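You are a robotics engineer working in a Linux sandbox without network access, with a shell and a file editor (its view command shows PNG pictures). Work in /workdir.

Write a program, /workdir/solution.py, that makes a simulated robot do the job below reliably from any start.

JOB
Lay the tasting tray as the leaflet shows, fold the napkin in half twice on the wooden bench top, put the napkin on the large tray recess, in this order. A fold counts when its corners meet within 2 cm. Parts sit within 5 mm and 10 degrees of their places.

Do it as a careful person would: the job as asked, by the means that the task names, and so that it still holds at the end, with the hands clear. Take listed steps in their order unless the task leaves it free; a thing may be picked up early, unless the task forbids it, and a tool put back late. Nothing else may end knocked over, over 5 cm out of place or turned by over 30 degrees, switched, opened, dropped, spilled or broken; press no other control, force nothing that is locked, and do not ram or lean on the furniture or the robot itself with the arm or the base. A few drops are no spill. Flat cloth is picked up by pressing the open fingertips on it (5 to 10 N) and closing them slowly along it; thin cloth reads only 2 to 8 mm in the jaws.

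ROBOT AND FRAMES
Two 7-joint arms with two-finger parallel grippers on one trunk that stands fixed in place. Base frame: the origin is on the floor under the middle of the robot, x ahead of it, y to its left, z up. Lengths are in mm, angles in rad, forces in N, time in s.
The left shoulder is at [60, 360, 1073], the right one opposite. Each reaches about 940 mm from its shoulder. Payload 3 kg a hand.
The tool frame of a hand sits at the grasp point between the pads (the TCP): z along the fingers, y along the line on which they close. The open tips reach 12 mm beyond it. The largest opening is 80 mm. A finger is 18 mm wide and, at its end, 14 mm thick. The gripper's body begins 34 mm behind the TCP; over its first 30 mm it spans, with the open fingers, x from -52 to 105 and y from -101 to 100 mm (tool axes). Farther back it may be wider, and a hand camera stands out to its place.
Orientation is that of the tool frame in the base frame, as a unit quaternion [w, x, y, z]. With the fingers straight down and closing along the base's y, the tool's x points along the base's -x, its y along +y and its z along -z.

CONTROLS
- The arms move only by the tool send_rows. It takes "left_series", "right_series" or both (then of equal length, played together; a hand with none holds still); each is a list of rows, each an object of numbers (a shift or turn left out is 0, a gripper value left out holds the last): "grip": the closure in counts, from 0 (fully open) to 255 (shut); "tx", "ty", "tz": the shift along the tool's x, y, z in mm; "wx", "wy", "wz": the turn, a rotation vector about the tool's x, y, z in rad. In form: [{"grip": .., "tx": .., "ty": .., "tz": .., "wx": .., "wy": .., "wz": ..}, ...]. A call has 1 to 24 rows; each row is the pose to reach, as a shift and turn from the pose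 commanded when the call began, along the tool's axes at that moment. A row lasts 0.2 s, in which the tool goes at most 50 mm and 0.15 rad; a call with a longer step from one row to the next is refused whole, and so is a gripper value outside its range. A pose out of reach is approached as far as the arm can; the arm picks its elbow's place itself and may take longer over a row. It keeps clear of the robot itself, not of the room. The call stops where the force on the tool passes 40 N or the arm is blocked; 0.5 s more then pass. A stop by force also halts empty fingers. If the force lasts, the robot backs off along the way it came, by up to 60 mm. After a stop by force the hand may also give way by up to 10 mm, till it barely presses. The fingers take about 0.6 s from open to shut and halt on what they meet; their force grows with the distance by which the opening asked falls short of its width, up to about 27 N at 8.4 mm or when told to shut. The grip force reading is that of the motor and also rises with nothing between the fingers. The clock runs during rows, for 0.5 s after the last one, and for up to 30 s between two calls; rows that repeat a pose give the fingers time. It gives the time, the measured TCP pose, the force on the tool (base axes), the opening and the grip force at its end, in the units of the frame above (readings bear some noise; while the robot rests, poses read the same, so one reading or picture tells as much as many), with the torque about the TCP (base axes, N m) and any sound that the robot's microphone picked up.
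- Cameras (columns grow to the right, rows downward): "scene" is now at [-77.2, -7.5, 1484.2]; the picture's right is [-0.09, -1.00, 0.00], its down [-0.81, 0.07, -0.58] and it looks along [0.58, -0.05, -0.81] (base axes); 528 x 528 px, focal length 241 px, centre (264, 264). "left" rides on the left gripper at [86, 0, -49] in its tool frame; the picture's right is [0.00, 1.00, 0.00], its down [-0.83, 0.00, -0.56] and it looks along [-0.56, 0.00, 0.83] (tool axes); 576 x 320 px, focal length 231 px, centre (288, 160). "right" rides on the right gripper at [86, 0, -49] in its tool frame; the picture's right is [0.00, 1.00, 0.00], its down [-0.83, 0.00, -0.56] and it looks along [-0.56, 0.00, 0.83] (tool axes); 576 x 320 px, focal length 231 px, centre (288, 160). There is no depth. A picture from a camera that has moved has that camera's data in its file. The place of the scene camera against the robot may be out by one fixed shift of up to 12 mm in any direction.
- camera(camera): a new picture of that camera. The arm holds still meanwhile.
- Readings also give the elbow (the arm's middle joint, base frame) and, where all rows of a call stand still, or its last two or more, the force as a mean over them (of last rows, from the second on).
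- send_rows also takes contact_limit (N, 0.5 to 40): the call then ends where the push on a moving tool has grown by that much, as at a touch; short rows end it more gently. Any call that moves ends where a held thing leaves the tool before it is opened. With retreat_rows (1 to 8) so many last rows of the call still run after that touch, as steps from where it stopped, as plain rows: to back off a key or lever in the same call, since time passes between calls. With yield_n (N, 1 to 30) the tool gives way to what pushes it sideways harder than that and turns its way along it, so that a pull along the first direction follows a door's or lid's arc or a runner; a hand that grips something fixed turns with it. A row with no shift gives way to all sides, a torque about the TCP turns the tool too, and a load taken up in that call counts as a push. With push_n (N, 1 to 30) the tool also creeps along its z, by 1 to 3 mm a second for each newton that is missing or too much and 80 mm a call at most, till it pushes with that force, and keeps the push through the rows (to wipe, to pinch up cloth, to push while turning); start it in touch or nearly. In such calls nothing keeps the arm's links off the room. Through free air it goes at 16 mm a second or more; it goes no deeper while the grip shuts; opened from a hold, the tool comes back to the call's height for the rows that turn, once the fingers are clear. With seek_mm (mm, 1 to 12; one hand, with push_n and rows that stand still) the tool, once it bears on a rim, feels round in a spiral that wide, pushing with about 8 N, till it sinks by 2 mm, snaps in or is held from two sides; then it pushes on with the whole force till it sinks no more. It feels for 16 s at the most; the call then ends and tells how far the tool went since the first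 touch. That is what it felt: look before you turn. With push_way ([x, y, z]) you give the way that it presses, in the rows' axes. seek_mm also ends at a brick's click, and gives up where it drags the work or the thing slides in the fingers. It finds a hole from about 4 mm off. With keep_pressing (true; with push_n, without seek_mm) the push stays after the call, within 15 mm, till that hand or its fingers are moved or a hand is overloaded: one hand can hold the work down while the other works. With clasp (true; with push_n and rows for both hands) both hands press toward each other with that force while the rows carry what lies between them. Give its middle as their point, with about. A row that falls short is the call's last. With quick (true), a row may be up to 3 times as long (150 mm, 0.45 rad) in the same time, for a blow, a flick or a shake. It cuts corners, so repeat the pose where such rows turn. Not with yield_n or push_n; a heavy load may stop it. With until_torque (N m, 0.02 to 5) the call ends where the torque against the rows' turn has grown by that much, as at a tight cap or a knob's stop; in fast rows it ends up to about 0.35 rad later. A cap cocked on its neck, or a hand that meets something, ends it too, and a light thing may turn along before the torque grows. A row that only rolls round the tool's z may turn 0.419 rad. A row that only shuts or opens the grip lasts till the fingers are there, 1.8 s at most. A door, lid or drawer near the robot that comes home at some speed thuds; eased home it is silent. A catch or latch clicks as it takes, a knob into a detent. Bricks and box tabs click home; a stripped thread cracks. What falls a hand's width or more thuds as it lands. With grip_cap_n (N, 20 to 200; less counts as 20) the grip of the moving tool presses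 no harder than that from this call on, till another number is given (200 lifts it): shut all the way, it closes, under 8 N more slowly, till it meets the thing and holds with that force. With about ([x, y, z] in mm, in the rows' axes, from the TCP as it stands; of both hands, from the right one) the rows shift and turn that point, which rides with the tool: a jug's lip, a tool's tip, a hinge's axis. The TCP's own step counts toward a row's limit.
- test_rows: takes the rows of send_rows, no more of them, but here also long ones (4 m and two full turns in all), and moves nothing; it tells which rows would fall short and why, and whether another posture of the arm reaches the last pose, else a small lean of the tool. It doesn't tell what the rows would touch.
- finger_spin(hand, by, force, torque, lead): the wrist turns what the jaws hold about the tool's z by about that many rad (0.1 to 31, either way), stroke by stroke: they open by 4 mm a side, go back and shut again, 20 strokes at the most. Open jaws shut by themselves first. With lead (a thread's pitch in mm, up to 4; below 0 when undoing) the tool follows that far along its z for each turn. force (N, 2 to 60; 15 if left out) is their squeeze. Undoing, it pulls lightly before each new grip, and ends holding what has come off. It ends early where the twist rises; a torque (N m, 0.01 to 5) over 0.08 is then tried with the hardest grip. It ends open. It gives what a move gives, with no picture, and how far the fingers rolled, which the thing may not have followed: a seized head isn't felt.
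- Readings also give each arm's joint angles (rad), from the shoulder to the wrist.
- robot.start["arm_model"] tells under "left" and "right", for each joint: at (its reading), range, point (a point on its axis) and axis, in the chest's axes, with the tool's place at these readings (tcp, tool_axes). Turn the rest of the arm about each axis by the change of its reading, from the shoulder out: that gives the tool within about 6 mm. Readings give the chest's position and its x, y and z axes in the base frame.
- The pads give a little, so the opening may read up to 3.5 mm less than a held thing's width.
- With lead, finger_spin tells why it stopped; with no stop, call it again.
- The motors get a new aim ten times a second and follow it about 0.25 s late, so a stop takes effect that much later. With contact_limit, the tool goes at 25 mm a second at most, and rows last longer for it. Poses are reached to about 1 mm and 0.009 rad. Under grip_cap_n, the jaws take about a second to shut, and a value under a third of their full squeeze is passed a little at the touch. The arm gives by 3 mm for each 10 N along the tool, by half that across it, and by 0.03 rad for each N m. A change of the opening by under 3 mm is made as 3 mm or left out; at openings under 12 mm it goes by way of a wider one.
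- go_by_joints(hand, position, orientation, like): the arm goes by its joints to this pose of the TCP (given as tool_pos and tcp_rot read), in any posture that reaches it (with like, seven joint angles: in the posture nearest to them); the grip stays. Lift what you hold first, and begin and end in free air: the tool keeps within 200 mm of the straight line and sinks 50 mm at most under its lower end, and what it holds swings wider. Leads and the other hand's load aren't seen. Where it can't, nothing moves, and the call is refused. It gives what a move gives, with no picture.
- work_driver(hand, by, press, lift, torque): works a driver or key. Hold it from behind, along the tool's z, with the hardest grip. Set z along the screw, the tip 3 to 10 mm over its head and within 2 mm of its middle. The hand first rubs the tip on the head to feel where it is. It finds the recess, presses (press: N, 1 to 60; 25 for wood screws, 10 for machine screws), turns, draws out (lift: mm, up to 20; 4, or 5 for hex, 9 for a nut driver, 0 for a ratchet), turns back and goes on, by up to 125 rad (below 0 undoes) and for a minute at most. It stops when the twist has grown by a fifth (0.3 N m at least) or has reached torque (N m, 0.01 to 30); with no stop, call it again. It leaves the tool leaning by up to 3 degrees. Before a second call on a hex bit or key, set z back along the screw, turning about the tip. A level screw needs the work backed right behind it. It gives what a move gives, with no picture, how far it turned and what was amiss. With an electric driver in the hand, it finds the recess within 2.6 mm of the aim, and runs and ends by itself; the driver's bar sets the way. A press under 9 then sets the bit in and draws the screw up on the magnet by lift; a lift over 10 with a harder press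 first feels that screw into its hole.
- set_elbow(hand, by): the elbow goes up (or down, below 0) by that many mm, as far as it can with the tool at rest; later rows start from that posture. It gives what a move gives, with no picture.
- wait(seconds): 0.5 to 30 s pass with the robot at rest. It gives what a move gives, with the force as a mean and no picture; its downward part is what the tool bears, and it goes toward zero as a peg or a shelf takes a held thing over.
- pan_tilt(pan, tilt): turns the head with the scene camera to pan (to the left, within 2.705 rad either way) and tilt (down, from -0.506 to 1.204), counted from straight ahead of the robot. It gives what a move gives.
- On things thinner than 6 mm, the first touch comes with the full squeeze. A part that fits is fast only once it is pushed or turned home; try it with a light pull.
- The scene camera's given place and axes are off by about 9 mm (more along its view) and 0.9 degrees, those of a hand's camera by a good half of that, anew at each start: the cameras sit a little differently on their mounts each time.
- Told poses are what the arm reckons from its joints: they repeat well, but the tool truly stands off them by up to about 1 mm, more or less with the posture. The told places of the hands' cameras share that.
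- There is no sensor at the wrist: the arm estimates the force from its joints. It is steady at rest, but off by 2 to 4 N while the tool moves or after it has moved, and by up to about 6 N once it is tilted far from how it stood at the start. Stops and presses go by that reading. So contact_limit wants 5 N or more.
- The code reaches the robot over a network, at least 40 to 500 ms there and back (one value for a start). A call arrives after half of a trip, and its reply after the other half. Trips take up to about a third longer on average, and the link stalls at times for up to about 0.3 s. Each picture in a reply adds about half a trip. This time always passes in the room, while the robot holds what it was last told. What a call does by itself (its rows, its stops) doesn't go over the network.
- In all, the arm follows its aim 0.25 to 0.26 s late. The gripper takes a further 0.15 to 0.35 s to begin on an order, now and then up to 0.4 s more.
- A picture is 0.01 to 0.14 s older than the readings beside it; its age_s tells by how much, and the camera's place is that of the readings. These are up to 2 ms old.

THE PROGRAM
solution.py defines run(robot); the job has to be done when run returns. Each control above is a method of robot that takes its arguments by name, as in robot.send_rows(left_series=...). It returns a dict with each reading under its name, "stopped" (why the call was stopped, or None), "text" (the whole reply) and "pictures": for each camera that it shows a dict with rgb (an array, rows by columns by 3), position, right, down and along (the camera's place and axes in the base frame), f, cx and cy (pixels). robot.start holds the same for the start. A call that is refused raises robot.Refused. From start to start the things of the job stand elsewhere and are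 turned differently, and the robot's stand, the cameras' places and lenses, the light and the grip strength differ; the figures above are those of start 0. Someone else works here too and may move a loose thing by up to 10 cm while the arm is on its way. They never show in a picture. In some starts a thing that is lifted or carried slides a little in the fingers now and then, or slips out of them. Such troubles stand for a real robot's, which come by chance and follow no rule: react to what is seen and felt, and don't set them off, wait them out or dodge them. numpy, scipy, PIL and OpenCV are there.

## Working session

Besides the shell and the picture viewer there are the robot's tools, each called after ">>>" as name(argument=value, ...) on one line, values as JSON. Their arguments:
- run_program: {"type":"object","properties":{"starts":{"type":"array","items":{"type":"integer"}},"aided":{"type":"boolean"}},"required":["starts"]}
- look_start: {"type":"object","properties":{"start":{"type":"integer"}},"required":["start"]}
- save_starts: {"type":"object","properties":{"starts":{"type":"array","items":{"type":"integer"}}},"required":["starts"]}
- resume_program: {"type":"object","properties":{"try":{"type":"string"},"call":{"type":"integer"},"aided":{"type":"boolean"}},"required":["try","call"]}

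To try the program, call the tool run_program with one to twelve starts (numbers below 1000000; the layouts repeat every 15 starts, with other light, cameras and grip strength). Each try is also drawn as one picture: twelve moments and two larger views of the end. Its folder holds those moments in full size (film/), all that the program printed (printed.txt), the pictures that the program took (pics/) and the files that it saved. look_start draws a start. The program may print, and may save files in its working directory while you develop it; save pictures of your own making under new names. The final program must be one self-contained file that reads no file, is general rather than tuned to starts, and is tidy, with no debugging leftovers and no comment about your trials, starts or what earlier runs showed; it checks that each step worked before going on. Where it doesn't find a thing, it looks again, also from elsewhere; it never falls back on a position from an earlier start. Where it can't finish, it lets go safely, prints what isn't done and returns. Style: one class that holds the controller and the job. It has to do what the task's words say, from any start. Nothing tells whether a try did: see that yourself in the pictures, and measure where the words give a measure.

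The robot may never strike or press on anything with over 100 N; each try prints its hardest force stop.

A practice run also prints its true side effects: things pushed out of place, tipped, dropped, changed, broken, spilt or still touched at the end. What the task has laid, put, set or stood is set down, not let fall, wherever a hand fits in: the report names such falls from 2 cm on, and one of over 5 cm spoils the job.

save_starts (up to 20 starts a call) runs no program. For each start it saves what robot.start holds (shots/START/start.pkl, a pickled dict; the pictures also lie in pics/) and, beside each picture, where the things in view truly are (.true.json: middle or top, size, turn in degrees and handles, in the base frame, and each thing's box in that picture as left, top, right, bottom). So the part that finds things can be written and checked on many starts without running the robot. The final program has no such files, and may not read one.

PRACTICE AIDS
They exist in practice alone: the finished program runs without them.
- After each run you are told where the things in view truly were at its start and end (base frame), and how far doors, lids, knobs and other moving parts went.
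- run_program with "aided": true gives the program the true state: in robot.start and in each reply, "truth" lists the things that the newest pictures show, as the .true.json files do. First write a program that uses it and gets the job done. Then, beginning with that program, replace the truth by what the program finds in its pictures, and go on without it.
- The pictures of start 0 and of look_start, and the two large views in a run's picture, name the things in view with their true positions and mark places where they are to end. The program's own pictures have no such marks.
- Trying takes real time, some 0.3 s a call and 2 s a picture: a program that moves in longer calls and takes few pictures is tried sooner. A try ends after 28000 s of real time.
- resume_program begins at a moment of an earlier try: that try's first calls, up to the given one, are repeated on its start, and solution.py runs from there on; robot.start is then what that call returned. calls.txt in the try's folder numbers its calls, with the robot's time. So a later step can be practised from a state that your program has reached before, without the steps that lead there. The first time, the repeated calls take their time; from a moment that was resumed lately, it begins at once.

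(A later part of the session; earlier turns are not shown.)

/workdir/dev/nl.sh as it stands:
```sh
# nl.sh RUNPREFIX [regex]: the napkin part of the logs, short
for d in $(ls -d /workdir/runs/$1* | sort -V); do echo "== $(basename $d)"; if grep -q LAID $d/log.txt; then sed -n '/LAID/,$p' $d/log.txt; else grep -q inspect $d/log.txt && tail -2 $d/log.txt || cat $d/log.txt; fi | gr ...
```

>>> run_program(starts=[1,2,4,5,7,9,11,14], aided=true)

```text
start 1: the program ran to its end; ended at 688 s after 293 calls; force stops 0; side effects: none; picture: runs/027_start1/film.png
truly, at the start (base frame, mm): tasting tray middle [841.0, -161.0, 747.0], turned -91.0 degrees; flavour card middle [689.0, 194.0, 773.0], turned -77.0 degrees; iced petit four middle [628.0, -146.0, 763.0], turned 91.0 degrees; iced petit four middle [603.0, 19.0, 761.0], turned -89.0 degrees; iced petit four middle [671.0, -231.0, 763.0], turned 85.0 degrees; iced petit four middle [628.0, -49.0, 763.0], turned 78.0 degrees; cake fork middle [594.0, -339.0, 746.0], turned 163.0 degrees; cake fork middle [692.0, -365.0, 746.0], turned 1.0 degrees; napkin middle [769.0, 231.0, 757.0], its own corners [[746.0, 321.0, 742.0], [732.0, 242.0, 749.0], [831.0, 117.0, 741.0], [781.0, 278.0, 761.0]], 25% lying open; wooden bench top top [874.0, 370.0, 740.0], turned -90.0 degrees; large tray recess top [843.0, -59.0, 749.0], turned -91.0 degrees; clothes peg middle [642.0, 395.0, 748.0], turned -10.0 degrees; sample plate middle [654.0, -90.0, 743.0], turned -91.0 degrees
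truly, at the end (base frame, mm): tasting tray middle [841.0, -161.0, 747.0], turned -91.0 degrees; iced petit four middle [628.0, -146.0, 763.0], turned 91.0 degrees; iced petit four middle [603.0, 19.0, 761.0], turned -89.0 degrees; iced petit four middle [628.0, -49.0, 763.0], turned 78.0 degrees; napkin middle [786.0, 182.0, 748.0], its own corners [[706.0, 115.0, 741.0], [782.0, 297.0, 746.0], [815.0, 366.0, 763.0], [714.0, 121.0, 741.0]], 39% lying open; wooden bench top top [874.0, 370.0, 740.0], turned -90.0 degrees; large tray recess top [843.0, -59.0, 749.0], turned -91.0 degrees; clothes peg middle [642.0, 395.0, 748.0], turned -10.0 degrees; sample plate middle [654.0, -90.0, 743.0], turned -91.0 degrees; teal t-shirt middle [819.0, 640.0, 742.0], its own corners (two of the hem, then the upper outer ends) [[587.0, 806.0, 742.0], [587.0, 473.0, 742.0], [933.0, 387.0, 743.0], [933.0, 892.0, 743.0]], the middle of its top edge [1021.0, 640.0, 742.0], 100% lying open; leaflet middle [1085.0, -53.0, 873.0], turned -90.0 degrees

start 2: the program ran to its end; ended at 839 s after 339 calls; force stops 0; side effects: tas napkin is still touched; picture: runs/027_start2/film.png
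truly, at the start (base frame, mm): tasting tray middle [805.0, -197.0, 747.0], turned -92.0 degrees; flavour card middle [628.0, 268.0, 773.0], turned -88.0 degrees; iced petit four middle [627.0, 34.0, 763.0], turned 53.0 degrees; iced petit four middle [581.0, -43.0, 762.0], turned 166.0 degrees; iced petit four middle [648.0, -64.0, 763.0], turned -3.0 degrees; iced petit four middle [713.0, 152.0, 757.0], turned 164.0 degrees; cake fork middle [584.0, -343.0, 746.0], turned -7.0 degrees; cake fork middle [638.0, -362.0, 746.0], turned 2.0 degrees; napkin middle [815.0, 249.0, 760.0], its own corners [[804.0, 341.0, 742.0], [786.0, 246.0, 741.0], [837.0, 108.0, 741.0], [889.0, 300.0, 741.0]], 25% lying open; wooden bench top top [874.0, 370.0, 740.0], turned -90.0 degrees; large tray recess top [809.0, -95.0, 749.0], turned -92.0 degrees; clothes peg middle [642.0, 395.0, 748.0], turned -10.0 degrees; sample plate middle [626.0, -105.0, 743.0], turned -92.0 degrees
truly, at the end (base frame, mm): tasting tray middle [805.0, -197.0, 747.0], turned -92.0 degrees; flavour card middle [881.0, -300.0, 782.0], turned -92.0 degrees; iced petit four middle [627.0, 34.0, 763.0], turned 54.0 degrees; iced petit four middle [581.0, -43.0, 762.0], turned 166.0 degrees; iced petit four middle [644.0, -61.0, 763.0], turned 3.0 degrees; napkin middle [666.0, 210.0, 764.0], its own corners [[663.0, 143.0, 742.0], [746.0, 168.0, 876.0], [638.0, 198.0, 741.0], [554.0, 275.0, 741.0]], 31% lying open; wooden bench top top [874.0, 370.0, 740.0], turned -90.0 degrees; clothes peg middle [642.0, 395.0, 748.0], turned -10.0 degrees; sample plate middle [626.0, -105.0, 743.0], turned -92.0 degrees; leaflet middle [1058.0, -88.0, 873.0], turned -83.0 degrees

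start 4: the program ran to its end; ended at 786 s after 354 calls; force stops 1, the hardest at 40 N; side effects: none; picture: runs/027_start4/film.png
truly, at the start (base frame, mm): tasting tray middle [800.0, -234.0, 747.0], turned -87.0 degrees; flavour card middle [593.0, 83.0, 773.0], turned -107.0 degrees; iced petit four middle [627.0, -184.0, 763.0], turned -86.0 degrees; iced petit four middle [728.0, 38.0, 758.0], turned -138.0 degrees; iced petit four middle [600.0, -265.0, 763.0], turned -76.0 degrees; iced petit four middle [575.0, -31.0, 761.0], turned -74.0 degrees; cake fork middle [597.0, -411.0, 746.0], turned 11.0 degrees; cake fork middle [645.0, -391.0, 746.0], turned 6.0 degrees; napkin middle [822.0, 156.0, 758.0], its own corners [[801.0, 248.0, 741.0], [767.0, 168.0, 741.0], [824.0, -15.0, 741.0], [858.0, 207.0, 743.0]], 31% lying open; wooden bench top top [874.0, 320.0, 740.0], turned -90.0 degrees; large tray recess top [794.0, -133.0, 749.0], turned -87.0 degrees; sample plate middle [627.0, -145.0, 743.0], turned -90.0 degrees; clothes peg middle [642.0, 345.0, 748.0], turned -10.0 degrees
truly, at the end (base frame, mm): tasting tray middle [800.0, -235.0, 747.0], turned -87.0 degrees; iced petit four middle [625.0, -158.0, 763.0], turned -84.0 degrees; iced petit four middle [602.0, -240.0, 763.0], turned -72.0 degrees; iced petit four middle [561.0, -35.0, 757.0], turned -79.0 degrees; cake fork middle [597.0, -411.0, 746.0], turned 11.0 degrees; napkin middle [809.0, 126.0, 748.0], its own corners [[915.0, 237.0, 771.0], [819.0, 291.0, 755.0], [655.0, 57.0, 741.0], [676.0, 54.0, 750.0]], 42% lying open; wooden bench top top [874.0, 320.0, 740.0], turned -90.0 degrees; large tray recess top [794.0, -133.0, 749.0], turned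 -87.0 degrees; sample plate middle [623.0, -116.0, 743.0], turned -88.0 degrees; clothes peg middle [642.0, 345.0, 748.0], turned -10.0 degrees; teal t-shirt middle [818.0, 590.0, 742.0], its own corners (two of the hem, then the upper outer ends) [[587.0, 757.0, 742.0], [587.0, 424.0, 742.0], [933.0, 338.0, 743.0], [933.0, 842.0, 743.0]], the middle of its top edge [1021.0, 590.0, 742.0], 100% lying open; leaflet middle [1058.0, -50.0, 873.0], turned -89.0 degrees

start 5: the program ran to its end; ended at 585 s after 304 calls; force stops 0; side effects: none; picture: runs/027_start5/film.png
truly, at the start (base frame, mm): tasting tray middle [815.0, -287.0, 747.0], turned -87.0 degrees; flavour card middle [618.0, 69.0, 773.0], turned -102.0 degrees; iced petit four middle [654.0, -252.0, 763.0], turned 78.0 degrees; iced petit four middle [626.0, -328.0, 764.0], turned -173.0 degrees; iced petit four middle [673.0, 92.0, 757.0], turned 168.0 degrees; iced petit four middle [585.0, -136.0, 762.0], turned -9.0 degrees; cake fork middle [563.0, -325.0, 746.0], turned 177.0 degrees; cake fork middle [659.0, -440.0, 746.0], turned 4.0 degrees; napkin middle [812.0, 108.0, 758.0], its own corners [[796.0, 202.0, 742.0], [768.0, 112.0, 741.0], [843.0, -27.0, 741.0], [853.0, 147.0, 745.0]], 27% lying open; wooden bench top top [874.0, 270.0, 740.0], turned -90.0 degrees; large tray recess top [811.0, -185.0, 749.0], turned -87.0 degrees; clothes peg middle [642.0, 295.0, 748.0], turned -10.0 degrees
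truly, at the end (base frame, mm): tasting tray middle [815.0, -287.0, 747.0], turned -87.0 degrees; iced petit four middle [654.0, -252.0, 763.0], turned 78.0 degrees; iced petit four middle [626.0, -328.0, 764.0], turned -173.0 degrees; iced petit four middle [585.0, -136.0, 762.0], turned -9.0 degrees; cake fork middle [563.0, -325.0, 746.0], turned 177.0 degrees; napkin middle [808.0, 104.0, 748.0], its own corners [[640.0, 24.0, 748.0], [812.0, 47.0, 741.0], [819.0, 229.0, 769.0], [821.0, 239.0, 742.0]], 43% lying open; wooden bench top top [874.0, 270.0, 740.0], turned -90.0 degrees; large tray recess top [810.0, -185.0, 749.0], turned -87.0 degrees; clothes peg middle [642.0, 295.0, 748.0], turned -10.0 degrees; sample plate middle [627.0, -195.0, 743.0], turned -90.0 degrees; teal t-shirt middle [818.0, 540.0, 742.0], its own corners (two of the hem, then the upper outer ends) [[587.0, 707.0, 742.0], [587.0, 374.0, 742.0], [933.0, 288.0, 743.0], [933.0, 792.0, 743.0]], the middle of its top edge [1021.0, 540.0, 742.0], 100% lying open; leaflet middle [1057.0, -94.0, 873.0], turned -88.0 degrees

start 7: the program ran to its end; ended at 823 s after 448 calls; force stops 0; side effects: none; picture: runs/027_start7/film.png
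truly, at the start (base frame, mm): tasting tray middle [794.0, -167.0, 747.0], turned -90.0 degrees; flavour card middle [689.0, 221.0, 773.0], turned -78.0 degrees; iced petit four middle [616.0, -33.0, 763.0], turned -145.0 degrees; iced petit four middle [582.0, 67.0, 762.0], turned -64.0 degrees; iced petit four middle [627.0, -160.0, 763.0], turned -86.0 degrees; iced petit four middle [726.0, 131.0, 757.0], turned -85.0 degrees; cake fork middle [601.0, -288.0, 746.0], turned 2.0 degrees; cake fork middle [645.0, -303.0, 746.0], turned -1.0 degrees; napkin middle [820.0, 261.0, 756.0], its own corners [[786.0, 373.0, 741.0], [776.0, 286.0, 741.0], [840.0, 144.0, 741.0], [935.0, 329.0, 741.0]], 37% lying open; wooden bench top top [874.0, 420.0, 740.0], turned -90.0 degrees; large tray recess top [794.0, -65.0, 749.0], turned -90.0 degrees; sample plate middle [626.0, -45.0, 743.0], turned -89.0 degrees; clothes peg middle [642.0, 445.0, 748.0], turned -10.0 degrees
truly, at the end (base frame, mm): tasting tray middle [794.0, -167.0, 747.0], turned -90.0 degrees; flavour card middle [872.0, -268.0, 782.0], turned -90.0 degrees; iced petit four middle [616.0, -33.0, 763.0], turned -145.0 degrees; iced petit four middle [806.0, -276.0, 767.0], turned -90.0 degrees; iced petit four middle [627.0, -160.0, 763.0], turned -86.0 degrees; iced petit four middle [737.0, -275.0, 766.0], turned 180.0 degrees; cake fork middle [601.0, -288.0, 746.0], turned 2.0 degrees; cake fork middle [645.0, -303.0, 746.0], turned -1.0 degrees; napkin middle [778.0, 228.0, 755.0], its own corners [[835.0, 205.0, 741.0], [770.0, 295.0, 741.0], [669.0, 218.0, 741.0], [886.0, 210.0, 744.0]], 23% lying open; wooden bench top top [874.0, 420.0, 740.0], turned -90.0 degrees; large tray recess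 top [794.0, -65.0, 749.0], turned -90.0 degrees; clothes peg middle [642.0, 445.0, 748.0], turned -10.0 degrees; leaflet middle [1024.0, -72.0, 873.0], turned -91.0 degrees; sample plate middle [626.0, -45.0, 743.0], turned -89.0 degrees

start 9: the program ran to its end; ended at 893 s after 392 calls; force stops 0; side effects: none; picture: runs/027_start9/film.png
truly, at the start (base frame, mm): tasting tray middle [803.0, -187.0, 747.0], turned -92.0 degrees; flavour card middle [727.0, 143.0, 773.0], turned -85.0 degrees; iced petit four middle [596.0, -117.0, 763.0], turned 27.0 degrees; iced petit four middle [669.0, 237.0, 758.0], turned -175.0 degrees; iced petit four middle [581.0, -205.0, 762.0], turned -153.0 degrees; iced petit four middle [602.0, 48.0, 763.0], turned 1.0 degrees; cake fork middle [600.0, -354.0, 746.0], turned -8.0 degrees; cake fork middle [650.0, -329.0, 746.0], turned -11.0 degrees; napkin middle [813.0, 230.0, 757.0], its own corners [[798.0, 333.0, 741.0], [767.0, 249.0, 741.0], [836.0, 89.0, 741.0], [922.0, 303.0, 741.0]], 35% lying open; wooden bench top top [874.0, 370.0, 740.0], turned -90.0 degrees; large tray recess top [806.0, -85.0, 749.0], turned -92.0 degrees; sample plate middle [627.0, -83.0, 743.0], turned -90.0 degrees; clothes peg middle [642.0, 395.0, 748.0], turned -10.0 degrees
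truly, at the end (base frame, mm): tasting tray middle [803.0, -187.0, 747.0], turned -92.0 degrees; iced petit four middle [596.0, -117.0, 763.0], turned 27.0 degrees; napkin middle [771.0, 211.0, 743.0], its own corners [[651.0, 110.0, 747.0], [821.0, 350.0, 752.0], [759.0, 395.0, 741.0], [612.0, 124.0, 742.0]], 57% lying open; wooden bench top top [874.0, 370.0, 740.0], turned -90.0 degrees; large tray recess top [806.0, -85.0, 749.0], turned -92.0 degrees; clothes peg middle [642.0, 395.0, 748.0], turned -10.0 degrees; sample plate middle [627.0, -83.0, 743.0], turned -90.0 degrees; teal t-shirt middle [819.0, 640.0, 742.0], its own corners (two of the hem, then the upper outer ends) [[587.0, 806.0, 742.0], [587.0, 473.0, 742.0], [933.0, 387.0, 743.0], [933.0, 892.0, 743.0]], the middle of its top edge [1021.0, 640.0, 742.0], 100% lying open; leaflet middle [1047.0, -115.0, 873.0], turned -91.0 degrees

start 11: the program ran to its end; ended at 739 s after 333 calls; force stops 0; side effects: none; picture: runs/027_start11/film.png
truly, at the start (base frame, mm): tasting tray middle [802.0, -195.0, 747.0], turned -92.0 degrees; flavour card middle [642.0, 214.0, 773.0], turned -106.0 degrees; iced petit four middle [627.0, -134.0, 763.0], turned -86.0 degrees; iced petit four middle [595.0, -62.0, 764.0], turned 7.0 degrees; iced petit four middle [597.0, -199.0, 763.0], turned -29.0 degrees; iced petit four middle [730.0, 84.0, 757.0], turned 115.0 degrees; cake fork middle [603.0, -347.0, 746.0], turned -1.0 degrees; cake fork middle [648.0, -365.0, 746.0], turned -178.0 degrees; napkin middle [828.0, 239.0, 756.0], its own corners [[828.0, 339.0, 741.0], [780.0, 252.0, 741.0], [849.0, 113.0, 742.0], [926.0, 282.0, 741.0]], 31% lying open; wooden bench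 top top [874.0, 370.0, 740.0], turned -90.0 degrees; large tray recess top [806.0, -93.0, 749.0], turned -92.0 degrees; clothes peg middle [642.0, 395.0, 748.0], turned -10.0 degrees; sample plate middle [627.0, -95.0, 743.0], turned -90.0 degrees
truly, at the end (base frame, mm): tasting tray middle [802.0, -195.0, 747.0], turned -92.0 degrees; flavour card middle [877.0, -297.0, 782.0], turned -92.0 degrees; iced petit four middle [629.0, -104.0, 763.0], turned -84.0 degrees; iced petit four middle [594.0, -33.0, 764.0], turned 12.0 degrees; napkin middle [772.0, 204.0, 744.0], its own corners [[647.0, 114.0, 752.0], [821.0, 341.0, 762.0], [767.0, 388.0, 741.0], [614.0, 115.0, 744.0]], 55% lying open; large tray recess top [805.0, -93.0, 749.0], turned -92.0 degrees; sample plate middle [626.0, -59.0, 743.0], turned -87.0 degrees; clothes peg middle [642.0, 395.0, 748.0], turned -10.0 degrees; teal t-shirt middle [819.0, 640.0, 742.0], its own corners (two of the hem, then the upper outer ends) [[587.0, 806.0, 742.0], [587.0, 473.0, 742.0], [933.0, 387.0, 743.0], [933.0, 892.0, 743.0]], the middle of its top edge [1021.0, 640.0, 742.0], 100% lying open

start 14: the program ran to its end; ended at 806 s after 383 calls; force stops 0; side effects: none; picture: runs/027_start14/film.png
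truly, at the start (base frame, mm): tasting tray middle [822.0, -214.0, 747.0], turned -91.0 degrees; flavour card middle [611.0, 154.0, 773.0], turned -65.0 degrees; iced petit four middle [639.0, -12.0, 763.0], turned 83.0 degrees; iced petit four middle [681.0, 148.0, 758.0], turned -133.0 degrees; iced petit four middle [632.0, -202.0, 763.0], turned -91.0 degrees; iced petit four middle [627.0, -99.0, 763.0], turned -96.0 degrees; cake fork middle [665.0, -389.0, 746.0], turned 13.0 degrees; cake fork middle [602.0, -406.0, 746.0], turned -169.0 degrees; napkin middle [806.0, 206.0, 757.0], its own corners [[786.0, 296.0, 742.0], [765.0, 223.0, 741.0], [828.0, 71.0, 741.0], [899.0, 263.0, 741.0]], 31% lying open; wooden bench top top [874.0, 320.0, 740.0], turned -90.0 degrees; large tray recess top [824.0, -112.0, 749.0], turned -91.0 degrees; sample plate middle [624.0, -137.0, 743.0], turned -94.0 degrees; clothes peg middle [642.0, 345.0, 748.0], turned -10.0 degrees
truly, at the end (base frame, mm): tasting tray middle [822.0, -214.0, 747.0], turned -91.0 degrees; iced petit four middle [639.0, -12.0, 763.0], turned 83.0 degrees; napkin middle [774.0, 179.0, 744.0], its own corners [[791.0, 367.0, 750.0], [826.0, 296.0, 761.0], [654.0, 73.0, 741.0], [599.0, 129.0, 741.0]], 57% lying open; large tray recess top [824.0, -112.0, 749.0], turned -91.0 degrees; clothes peg middle [642.0, 345.0, 748.0], turned -10.0 degrees; sample plate middle [624.0, -137.0, 743.0], turned -94.0 degrees; teal t-shirt middle [819.0, 590.0, 742.0], its own corners (two of the hem, then the upper outer ends) [[587.0, 756.0, 742.0], [587.0, 423.0, 742.0], [933.0, 337.0, 743.0], [933.0, 842.0, 743.0]], the middle of its top edge [1021.0, 590.0, 742.0], 100% lying open; leaflet middle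 [1069.0, -109.0, 873.0], turned -94.0 degrees
```

```bash
cd /workdir/dev; ls; ls /workdir; bash nl.sh 027 "STEP|NOTE|MARK|Trouble|Error|SHORT|STOP|hangs|caught|stretch" 150
```

```text
base0.py
build.py
cal.pkl
data.py
dd.py
e_1.py
e_2.py
e_3.py
e_4.py
e_5.py
e_6.py
e_7.py
e_8.py
e_9.py
e_cloth.py
e_collect.py
e_lay.py
e_log.py
e_q.py
fake.py
hh.py
hs.py
lg.sh
lv.py
mr.py
nl.sh
ns.py
old2_p6.txt
old2_p7.txt
old_p6.txt
old_p7.txt
p0_head.py
p1_motion.py
p2_vision.py
p3_tray.py
p4_parts.py
p5_lay.py
p6_cloth.py
p7_fold.py
rb.py
rv.py
seq.py
show.py
sv.py
t_card.py
t_choc.py
t_col.py
t_heap.py
t_hold.py
t_hold2.py
t_hold3.py
t_ik.py
t_lane.py
t_like.py
t_pad.py
t_parts.py
t_route.py
t_shape.py
t_track.py
t_tray.py
t_tray2.py
tl.py
tv.py
z.py
zz.py
dev
pics
runs
shots
solution.py
start0
== 027_start1
120 STEP take_two_corners
162 hangs [6. 59. -293.] [[2.0,4.0,-7.0],[-15.0,-59.0,77.0]]
172 caught 1.9 y70 c0@35 c1@84
189 stretch 242 -> 322 of 331
240 stretch 220 -> 244 of 310
252 STEP lay_loosely
272 STEP first_fold
354 MARK folded 300.0 True 321x158 fill 0.92 ([((0,3),14),((1,2),19)],[[-29.0,-144.0],[23.0,159.0],[18.0,152.0],[-15.0,-144.0]],[3.0,2.0,19.0,5.0])
354 STEP second_fold
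430 SHORT {'left': (([640.4,203.4,809.5]),([606.8,193.9,760.9]),([-0.4, 0.7, 0.6, 2. ,-0.6, 0.6, 0.1])),'right': (([718.3, 14.9,817.6]),([760.3,-89.8,
430 NOTE a hand that held the napkin was stopped
436 SHORT {'right': (([726.9, -0.9,870.8]),([711.2, 27.5,864.8]),([0. , 1. , 0.5, 1.3, 0.5, 0.9,-1.8]))}
465 STEP take_two_corners
510 hangs [3. -30. -256.] [[5.0,79.0,20.0],[27.0,12.0,39.0]]
520 caught 2.2 y55 c0@32 c3@62
535 stretch 200 -> 278 of 289
591 stretch 223 -> 287 of 310
602 STEP lay_loosely
622 STEP first_fold
678 STEP lay_loosely
<run_path>.TastingJob.Trouble: the napkin could not be folded
== 027_start2
207 STEP take_two_corners
258 hangs [-48. 44. -377.] [[5.0,0.0,-8.0],[122.0,-39.0,73.0]]
274 caught 1.8 y55 c0@36 c1@131
290 stretch 325 -> 379 of 415
343 stretch 220 -> 239 of 310
356 STEP lay_loosely
376 STEP first_fold
450 STEP lay_loosely
470 STEP first_fold
535 STEP lay_loosely
556 STEP take_two_corners
605 hangs [20. 1. -299.] [[-6.0,5.0,-2.0],[-38.0,-7.0,54.0]]
616 caught 1.8 y100 c2@25 c3@54
631 stretch 240 -> 305 of 331
689 stretch 221 -> 233 of 310
702 STEP lay_loosely
726 STEP take_two_corners
779 hangs [13. -56. -398.] [[22.0,23.0,-15.0],[-4.0,105.0,130.0]]
791 caught 1.8 y100 c1@39 c2@143
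805 stretch 343 -> 393 of 433
815 NOTE the napkin slipped out of the fingers
<run_path>.TastingJob.Trouble: the napkin could not be folded
== 027_start4
196 STEP take_two_corners
239 hangs [-16. 28. -346.] [[2.0,3.0,-6.0],[59.0,29.0,99.0]]
249 caught 1.5 y55 c0@37 c1@99
265 stretch 290 -> 357 of 380
315 stretch 222 -> 246 of 310
326 STEP lay_loosely
350 STEP first_fold
434 MARK folded 300.0 True 323x157 fill 0.92 ([((0,1),7),((2,3),21)],[[6.0,-137.0],[5.0,-130.0],[26.0,163.0],[37.0,171.0]],[1.0,2.0,18.0,1.0])
434 STEP second_fold
518 STOP row 3 (right hand): F passed its limit z [(773.3,[-1.0,1.9,0.1])]
540 MARK folded 150.0 False 157x125 fill 0.89 ([((2,3),7),((0,1),9),((1,3),16),((0,3),18),((1,2),21),((0,2),24)],[[-58.0,-129.0],[-53.0,-127.0],[-39.0
540 STEP take_two_corners
580 hangs [-47. -43. -335.] [[-8.0,-5.0,-23.0],[6.0,22.0,62.0]]
589 caught 1.7 y55 c3@43 c0@46
605 stretch 281 -> 361 of 371
659 stretch 222 -> 234 of 310
669 STEP lay_loosely
689 STEP first_fold
773 STEP lay_loosely
<run_path>.TastingJob.Trouble: the napkin could not be folded
== 027_start5
166 STEP take_two_corners
202 hangs [-10. 62. -356.] [[4.0,-5.0,-9.0],[46.0,-119.0,79.0]]
210 caught 1.8 y55 c0@31 c1@128
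223 stretch 304 -> 337 of 395
276 stretch 222 -> 269 of 310
286 STEP lay_loosely
307 STEP first_fold
360 STEP lay_loosely
377 STEP first_fold
436 STEP lay_loosely
452 STEP first_fold
500 STEP lay_loosely
521 STEP first_fold
573 STEP lay_loosely
<run_path>.TastingJob.Trouble: the napkin could not be folded
== 027_start7
294 STEP take_two_corners
331 hangs [10. -122. -317.] [[34.0,98.0,27.0],[10.0,68.0,44.0]]
349 hangs [10. -123. -317.] [[34.0,99.0,27.0],[10.0,69.0,44.0]]
367 hangs [10. -123. -317.] [[33.0,99.0,27.0],[10.0,69.0,44.0]]
379 NOTE the hanging tip of the napkin was not caught
403 STEP take_two_corners
435 hangs [22. -62. -313.] [[3.0,78.0,5.0],[-12.0,135.0,90.0]]
453 hangs [21. -61. -313.] [[3.0,78.0,5.0],[-11.0,134.0,89.0]]
473 hangs [22. -61. -313.] [[3.0,78.0,5.0],[-11.0,134.0,89.0]]
485 NOTE the hanging tip of the napkin was not caught
509 STEP take_two_corners
538 hangs [25. -82. -296.] [[17.0,153.0,71.0],[-50.0,60.0,73.0]]
556 hangs [25. -82. -296.] [[18.0,152.0,71.0],[-50.0,60.0,73.0]]
576 hangs [25. -82. -296.] [[17.0,153.0,71.0],[-50.0,60.0,73.0]]
588 NOTE the hanging tip of the napkin was not caught
612 STEP take_two_corners
643 hangs [8. -116. -272.] [[25.0,124.0,28.0],[-86.0,117.0,127.0]]
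661 hangs [8. -117. -272.] [[24.0,124.0,27.0],[-86.0,116.0,126.0]]
680 hangs [8. -115. -271.] [[25.0,123.0,27.0],[-86.0,115.0,125.0]]
692 NOTE the hanging tip of the napkin was not caught
717 STEP take_two_corners
746 hangs [4. -90. -289.] [[19.0,38.0,26.0],[-8.0,146.0,156.0]]
766 hangs [5. -90. -289.] [[19.0,39.0,26.0],[-9.0,146.0,155.0]]
786 hangs [4. -92. -292.] [[18.0,41.0,28.0],[-8.0,148.0,158.0]]
798 NOTE the hanging tip of the napkin was not caught
<run_path>.TastingJob.Trouble: the napkin could not be folded
== 027_start9
306 STEP take_two_corners
359 hangs [-10. -62. -338.] [[-2.0,-0.0,-5.0],[-40.0,118.0,64.0]]
368 caught 1.4 y70 c1@42 c0@135
384 stretch 287 -> 366 of 376
459 stretch 222 -> 300 of 310
470 STEP lay_loosely
488 STEP first_fold
552 STEP lay_loosely
571 STEP take_two_corners
618 hangs [21. 2. -325.] [[-4.0,-4.0,-4.0],[-46.0,19.0,104.0]]
628 caught 1.7 y100 c0@33 c3@106
644 stretch 269 -> 349 of 359
696 stretch 223 -> 275 of 310
707 STEP lay_loosely
735 STEP first_fold
798 STEP lay_loosely
821 STEP first_fold
884 STEP lay_loosely
<run_path>.TastingJob.Trouble: the napkin could not be folded
== 027_start11
178 STEP take_two_corners
228 hangs [-55. -16. -365.] [[-17.0,-11.0,-21.0],[17.0,16.0,81.0]]
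238 caught 1.8 y55 c1@38 c2@71
253 stretch 314 -> 385 of 404
305 stretch 222 -> 246 of 310
316 STEP lay_loosely
334 STEP first_fold
417 STEP lay_loosely
440 STEP first_fold
501 STEP lay_loosely
529 STEP first_fold
557 SHORT {'right': (([674.7,118.5,855.4]),([683.7,121.5,802.2]),([0.6, 1.1, 0. , 1. ,-0. , 1.1, 0.7]))}
557 NOTE a hand was stopped on its way to the napkin
560 SHORT {'right': (([674.6,118.5,855.4]),([674.7,118.5,905.5]),([0.6, 1.1, 0. , 1. ,-0. , 1.1, 0.7]))}
561 SHORT {'right': (([674.6,118.5,855.5]),([674.6,118.5,872.7]),([0.6, 1.1, 0. , 1. ,-0. , 1.1, 0.7]))}
593 STEP take_two_corners
638 hangs [-50. -44. -298.] [[-12.0,8.0,2.0],[86.0,93.0,51.0]]
652 caught 2.2 y70 c0@14 c1@103
666 stretch 245 -> 325 of 335
716 stretch 223 -> 268 of 310
726 STEP lay_loosely
<run_path>.TastingJob.Trouble: the napkin could not be folded
== 027_start14
213 STEP take_two_corners
253 hangs [49. 63. -319.] [[4.0,6.0,-3.0],[-72.0,-56.0,85.0]]
263 caught 1.8 y100 c0@21 c1@113
278 stretch 274 -> 352 of 363
330 stretch 222 -> 270 of 310
340 STEP lay_loosely
367 STEP first_fold
444 MARK folded 300.0 True 325x154 fill 0.92 ([((0,1),6),((2,3),10)],[[10.0,-149.0],[12.0,-144.0],[21.0,157.0],[29.0,162.0]],[1.0,2.0,1.0,1.0])
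444 STEP second_fold
508 NOTE the lower corners are not in sight
536 STEP take_two_corners
575 hangs [68. -28. -337.] [[2.0,6.0,-6.0],[-88.0,27.0,54.0]]
584 caught 1.8 y100 c1@31 c0@95
597 stretch 286 -> 367 of 377
642 stretch 221 -> 233 of 310
652 STEP lay_loosely
670 STEP take_two_corners
710 hangs [3. -7. -309.] [[1.0,7.0,-6.0],[-15.0,13.0,69.0]]
719 caught 2.1 y55 c2@31 c1@55
733 stretch 252 -> 332 of 343
783 stretch 223 -> 248 of 310
793 STEP lay_loosely
<run_path>.TastingJob.Trouble: the napkin could not be folded
```

```bash
cd /workdir/dev; cat p6_cloth.py
```

```text
    # ------------------------------------------------------------------ seeing the napkin

    def napkin_outline(self, view, height=2.0):
        """The napkin's outline on the bench, counter-clockwise at every millimetre, and which of its points
        are truly its rim rather than the picture's; or None."""
        low = np.array([480.0, self.tray[1] - 100])
        pixels = self.project(view, self.grid(low, low + [560, 900], 1.0, self.bench + height))
        seen = self.sample(view.clear, pixels) > 0.99
        cloth = (self.sample(self.likeness(view, "napkin"), pixels) > 0.5) & seen
        cloth = cv2.morphologyEx(cloth.astype(np.uint8), cv2.MORPH_OPEN, np.ones((3, 3), np.uint8))
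        cloth = cv2.morphologyEx(cloth, cv2.MORPH_CLOSE, np.ones((5, 5), np.uint8))
        contours = cv2.findContours(cloth, cv2.RETR_EXTERNAL, cv2.CHAIN_APPROX_NONE)[0]
        contour = max(contours, key=cv2.contourArea, default=None)
        if contour is None or cv2.contourArea(contour) < 1500:
            return None
        cells = ndimage.gaussian_filter1d(contour[:, 0, ::-1].astype(float), 1.5, axis=0, mode="wrap")
        run = np.r_[0, np.cumsum(np.linalg.norm(np.diff(cells, axis=0), axis=1))]
        cells = np.stack([np.interp(np.arange(run[-1]), run, column) for column in cells.T], -1)
        inner = ndimage.binary_erosion(seen, iterations=4)
        return Record(points=low + cells, sure=inner[tuple(np.round(cells).astype(int).T)],
                      area=cv2.contourArea(contour))

    def corner_at(self, outline, index, legs=(10, 45)):
        """The corner at an outline's point: its tip, the way into the cloth, its opening angle, and whether
        it is clean, that is square, sharp and in full view."""
        point = outline.points[index]
        sides = [np.take(outline.points, index + side * np.arange(*legs), 0, mode="wrap") for side in (-1, 1)]
        ways = self.unit([side[len(side) // 2:].mean(0) - side[:len(side) // 2].mean(0) for side in sides])
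        opening = (self.heading(ways[0]) - self.heading(ways[1])) % 360
        inward = self.level(self.heading(ways[1]) + opening / 2)
        tip, blunt = point, np.inf
        if 40 < opening < 140:
            meeting = sides[0].mean(0) + ways[0] * np.linalg.solve(ways.T, sides[1].mean(0) - sides[0].mean(0))[0]
            blunt = np.linalg.norm(outline.points - meeting, axis=1).min()
            tip = meeting if blunt < 6 else point
        sure = bool(np.take(outline.sure, index + np.arange(-25, 26), mode="wrap").all())
        return Record(tip=tip, inward=inward, opening=opening, index=index, sure=sure, blunt=blunt,
                      clean=sure and blunt < 6 and 68 < opening < 112)

    def farthest_corner(self, outline, way):
        return self.corner_at(outline, int(np.argmax(outline.points @ np.asarray(way, float)[:2])))

    def corners(self, outline):
        """All corners that stand out from an outline."""
        ahead, behind = (np.roll(outline.points, shift, 0) - outline.points for shift in (-22, 22))
        sharpness = np.where(ahead[:, 0] * behind[:, 1] > ahead[:, 1] * behind[:, 0],
                             np.linalg.norm(ahead + behind, axis=1), 0)
        peaks = (sharpness == ndimage.maximum_filter1d(sharpness, 35, mode="wrap")) & (sharpness > 16)
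        return [self.corner_at(outline, int(index)) for index in np.flatnonzero(peaks)]

    def crookedness(self, outline, first, last):
        """How far a stretch of an outline strays from the straight line between its ends."""
        points = np.take(outline.points, np.arange(min(first, last), max(first, last) + 1), 0, mode="wrap")
        return float(np.abs((points - points[0]) @ self.level(self.heading(points[-1] - points[0]) + 90)).max())

    def rectangle(self, outline):
        """The rectangle round an outline: its middle, its short and long side, the heading of the long one,
        and the share of it that is cloth."""
        middle, sides, angle = cv2.minAreaRect(outline.points.astype(np.float32))
        return Record(middle=np.array(middle), short=min(sides), long=max(sides), fill=outline.area / np.prod(sides),
                      yaw=angle + 90 * (sides[1] > sides[0]))

    def hanging_shape(self):
        """Points that the lower part of the napkin fills as it hangs from the left hand. The right hand looks at it
        from three sides, from so low that nothing on the bench is behind it."""
        top = self.pose("left")[0]
        axes = [np.arange(*span, 3.0) for span in (top[0] + [-135, 135], top[1] + [-135, 135], (self.bench + 125, top[2] - 110))]
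        cells = np.stack(np.meshgrid(*axes, indexing="ij"), -1)
        votes = np.zeros(cells.shape[:3], int)
        self.set_gap("right", 80)
        for yaw in (112, 42, 76):
            view = self.look_at("right", self.over_bench(top, 220), 280, yaw, 70, (0, -8))
            if view is not None:
                pixels = self.project(view, cells)
                cloth = self.sample(cv2.dilate(self.likeness(view, "napkin"), np.ones((3, 3))), pixels) > 0.4
                votes += np.where(cloth, 1, -3) * (self.sample(view.clear, pixels) > 0.99)
        labels, count = ndimage.label(votes >= 2, np.ones((3, 3, 3)))
        sizes = np.bincount(labels.ravel())[1:]
        if not count or sizes.max() < 300:
            raise self.Trouble("the napkin is not seen to hang from the fingers")
        return cells[labels == 1 + np.argmax(sizes)]

    # ------------------------------------------------------------------ handling cloth

    BODY_HEIGHT = 19.0
    PINCH_DEPTH = 18.0

    def level(self, yaw):
        return self.turn("z", yaw)[:2, 0]

    def over_bench(self, point, height):
        return np.r_[point[:2], self.bench + height]

    def reaching(self, hand, place, yaw, pitch=0.0):
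        """A pose with the fingers down, leaning away from the shoulder as far as it takes to get there,
        and raised if the hand would then touch the bench or its body the tray."""
        place = np.array(place, float)
        outward = (place - self.forward(hand, self.joints(hand))[2][1]) * [1, 1, 0]
        for angle in (0, 8, -8, 16, 24, 32, 42, 50):
            rot = self.turn(np.cross(outward, self.UP), angle) @ self.facing(yaw, pitch)
            if self.posture(hand, place + 6 * self.unit(outward), rot) is not None:
                break
        depth = max(self.hand_depth(rot, 0.0) + 3, self.hand_depth(rot, 0.0, slice(2)) + self.BODY_HEIGHT)
        return np.r_[place[:2], max(place[2], self.bench + depth)], rot

    def pinching_pose(self, hand, point, yaws, gap):
        """A pose within reach that has both fingertips on the bench around a point, or None. It is the most upright
        one that closes most nearly the way of the first yaw."""
        for pitch, yaw in sorted(itertools.product((0, 7, -7, 14, -14, -22, -30, -35), yaws),
                                 key=lambda pair: abs(pair[0]) + abs(self.wrap(pair[1] - yaws[0], 180))):
            rot = self.facing(yaw, pitch)
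            place = self.over_bench(point, self.hand_depth(rot, gap, slice(2, None))) - rot[:, 2] * [8, 8, 0]
            if all(self.posture(hand, place + shift, rot) is not None for shift in ([3, 0, -6], [0, 0, 60])):
                return place, rot
        return None

    def has_cloth(self, hand):
        return 0.6 < self.gap(hand) < 16

    def pinch(self, hand, point, yaws, gap):
        """Presses the open fingertips on the cloth, closes them slowly and tells whether they hold it."""
        pose = self.pinching_pose(hand, point, yaws, gap)
        if pose is None:
            raise self.Trouble("the place for a pinch is out of reach")
        place, rot = pose
        self.set_gap(hand, gap)
        if not (self.travel(hand, place + 50 * self.UP, rot) and self.line(hand, place + 24 * self.UP, rot, step=12)):
            raise self.Trouble("a hand was stopped on its way to the napkin")
        self.line(hand, place - 6 * self.UP, rot, step=1.6, contact_limit=6)
        rows = [{}, {}] + [{"grip": self.counts(g)} for g in np.linspace(gap, 0, int(gap / 6) + 1)]
        self.call("send_rows", **{hand + "_series": rows}, push_n=7)
        if not self.has_cloth(hand):
            self.release(hand)
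        return self.has_cloth(hand)

    def pinch_rim(self, hand, corner, turns=(0, 180), deeper=0.0):
        """Pinches up a ridge that runs from a point of the outline into the cloth."""
        return self.pinch(hand, corner.tip + (self.PINCH_DEPTH + deeper) * corner.inward,
                          self.heading(corner.inward) + np.array(turns), 44)

    def take_corner(self, hand, near, yaw, turns=(0, 180), corner=None):
        """Pinches the corner that points towards a hand that faces this way, and returns it."""
        for deeper in (0, 3, 8):
            corner = corner or self.see_corner(hand, near, yaw)
            if self.pinch_rim(hand, corner, turns, deeper):
                return corner
            near, corner = corner.tip + 25 * corner.inward, None
        raise self.Trouble("the pinch at a corner caught nothing")

    def release(self, *hands, gap=30.0):
        self.call("send_rows", **{hand + "_series": [{"grip": self.counts(max(g, self.gap(hand)))}
                                                     for g in np.linspace(10, gap, 4)] for hand in hands})
        self.follow({hand: [(self.pose(hand)[0] + 50 * self.UP, self.pose(hand)[1])] for hand in hands}, step=12)

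    def yaw_of(self, hand):
        """The hand's yaw, counted on through the range that its wrist turns through."""
        (place, rot), angles = self.pose(hand), self.joints(hand)
        rough = self.heading(place - self.forward(hand, angles)[2][1]) + np.degrees(angles[6]) * (1 if hand == "left" else -1)
        return rough + self.wrap(self.heading(rot[:, 1]) - 90 - rough)

    def catch_tip(self):
        """The right hand takes the lowest tip of the napkin that hangs from the left one."""
        for bite in (16, 20, 26):
            shape = self.hanging_shape()
            lowest = shape[shape[:, 2] < shape[:, 2].min() + 4]
            lowest = lowest[np.argmin(np.linalg.norm(lowest - lowest.mean(0), axis=1))]
            near = shape[(np.abs(shape[:, 2] - lowest[2] - bite) < 7) & (np.linalg.norm(shape - lowest, axis=1) < bite + 22)]
            point = np.r_[near[:, :2].mean(0), lowest[2] + bite]
            above = shape[(shape[:, 2] > point[2]) & (shape[:, 2] < point[2] + 70)][::3]
            poses = [(point + 3 * rot[:, 2], rot) for rot in (self.facing(yaw, 100) for yaw in (70, 85, 55, 100, 40))]
            poses.sort(key=lambda pose: -min(self.clearance(*pose, 80, above), 8) // 4)
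            place, rot = next((pose for pose in poses if self.posture("right", *pose) is not None), poses[0])
            dip = min(35, place[2] - self.bench - self.hand_depth(rot) - 8) * self.UP
            way = [(place - 130 * rot[:, 2] * [1, 1, 0] - dip, rot), (place - 15 * rot[:, 2] * [1, 1, 0] - dip, rot)]
            if self.follow({"right": way}, step=25) and self.line("right", place, rot, step=8):
                self.set_gap("right", 0, rows=6)
                if self.has_cloth("right"):
                    return
                self.set_gap("right", 80)
            self.follow({"right": way[::-1]}, step=25)
        raise self.Trouble("the hanging tip of the napkin was not caught")

    def span(self):
        return float(np.linalg.norm(self.pose("left")[0] - self.pose("right")[0]))

    def stretch(self, most):
        """Takes the left hand away from the right one till the napkin is taut, eases it, and returns the span."""
        (left, rot), right = self.pose("left"), self.pose("right")[0]
        way = self.unit(left - right)
        self.line("left", right + most * way, rot, step=4, contact_limit=6)
        self.line("left", self.pose("left")[0] - 10 * way, rot, step=10)
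        return self.span()

    def lead(self, step=18.0, **paths):
        """Takes hands that hold cloth through stations (point, height, yaw and, if wanted, pitch),
        and sees that they still hold it."""
        done = self.follow({hand: [self.reaching(hand, self.over_bench(point, height), *turns)
                                   for point, height, *turns in path] for hand, path in paths.items()}, step=step)
        if not all(self.has_cloth(hand) for hand in paths):
            raise self.Trouble("the napkin slipped out of the fingers")
        if not done:
            raise self.Trouble("a hand that held the napkin was stopped")

    def lead_pair(self, stations, heading, span, stances=((45, 0), (45, 0)), step=18.0):
        """Takes both hands abreast through stations (middle, height). On the way to the first one they swing round
        to this heading and span, and each to its stance: how far it is turned inward, and its pitch."""
        (left, left_rot), (right, right_rot) = (self.pose(hand) for hand in self.HANDS)
        last = np.r_[(left + right)[:2] / 2, np.linalg.norm((left - right)[:2]), left[2] - self.bench, right[2] - self.bench,
                     self.wrap(self.heading(left - right) - 90), self.yaw_of("left"), self.yaw_of("right"),
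                     [self.heading(-rot[2, ::-2]) for rot in (left_rot, right_rot)]]
        (left_splay, left_pitch), (right_splay, right_pitch) = stances
        paths = {hand: [] for hand in self.HANDS}
        for middle, height in stations:
            goal = np.r_[middle, span, height, height, heading, heading - left_splay, heading + right_splay,
                         left_pitch, right_pitch]
            for values in np.linspace(last, goal, 2 + int(np.abs(goal - last)[5:].max() / 20))[1:]:
                for index, hand in enumerate(self.HANDS):
                    point = values[:2] + (0.5 - index) * values[2] * self.level(values[5] + 90)
                    paths[hand].append((point, *values[[3 + index, 6 + index, 8 + index]]))
            last = goal
        self.lead(step, **paths)

    def lift_clear(self, *hands, height=60.0):
        """Takes hands that have pinched cloth straight up from the bench."""
        places = {hand: self.pose(hand)[0] for hand in hands}
        self.follow({hand: [(self.over_bench(place, max(height, place[2] - self.bench)), self.pose(hand)[1])]
                     for hand, place in places.items()}, step=12)

    def see_corner(self, hand, near, yaw):
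        """A close look at the corner that points towards a hand that faces this way."""
        self.set_gap(hand, 80)
        for _ in range(2):
            view = self.look_at(hand, self.over_bench(near, 0), 230, yaw, -15, (0, 10, 20, 30, 40))
            outline = view and self.napkin_outline(view)
            if not outline:
                break
            corner = self.farthest_corner(outline, -self.level(yaw))
            if corner.sure:
                return corner
            near = corner.tip
        raise self.Trouble("the napkin's corner is not where it was laid")
```

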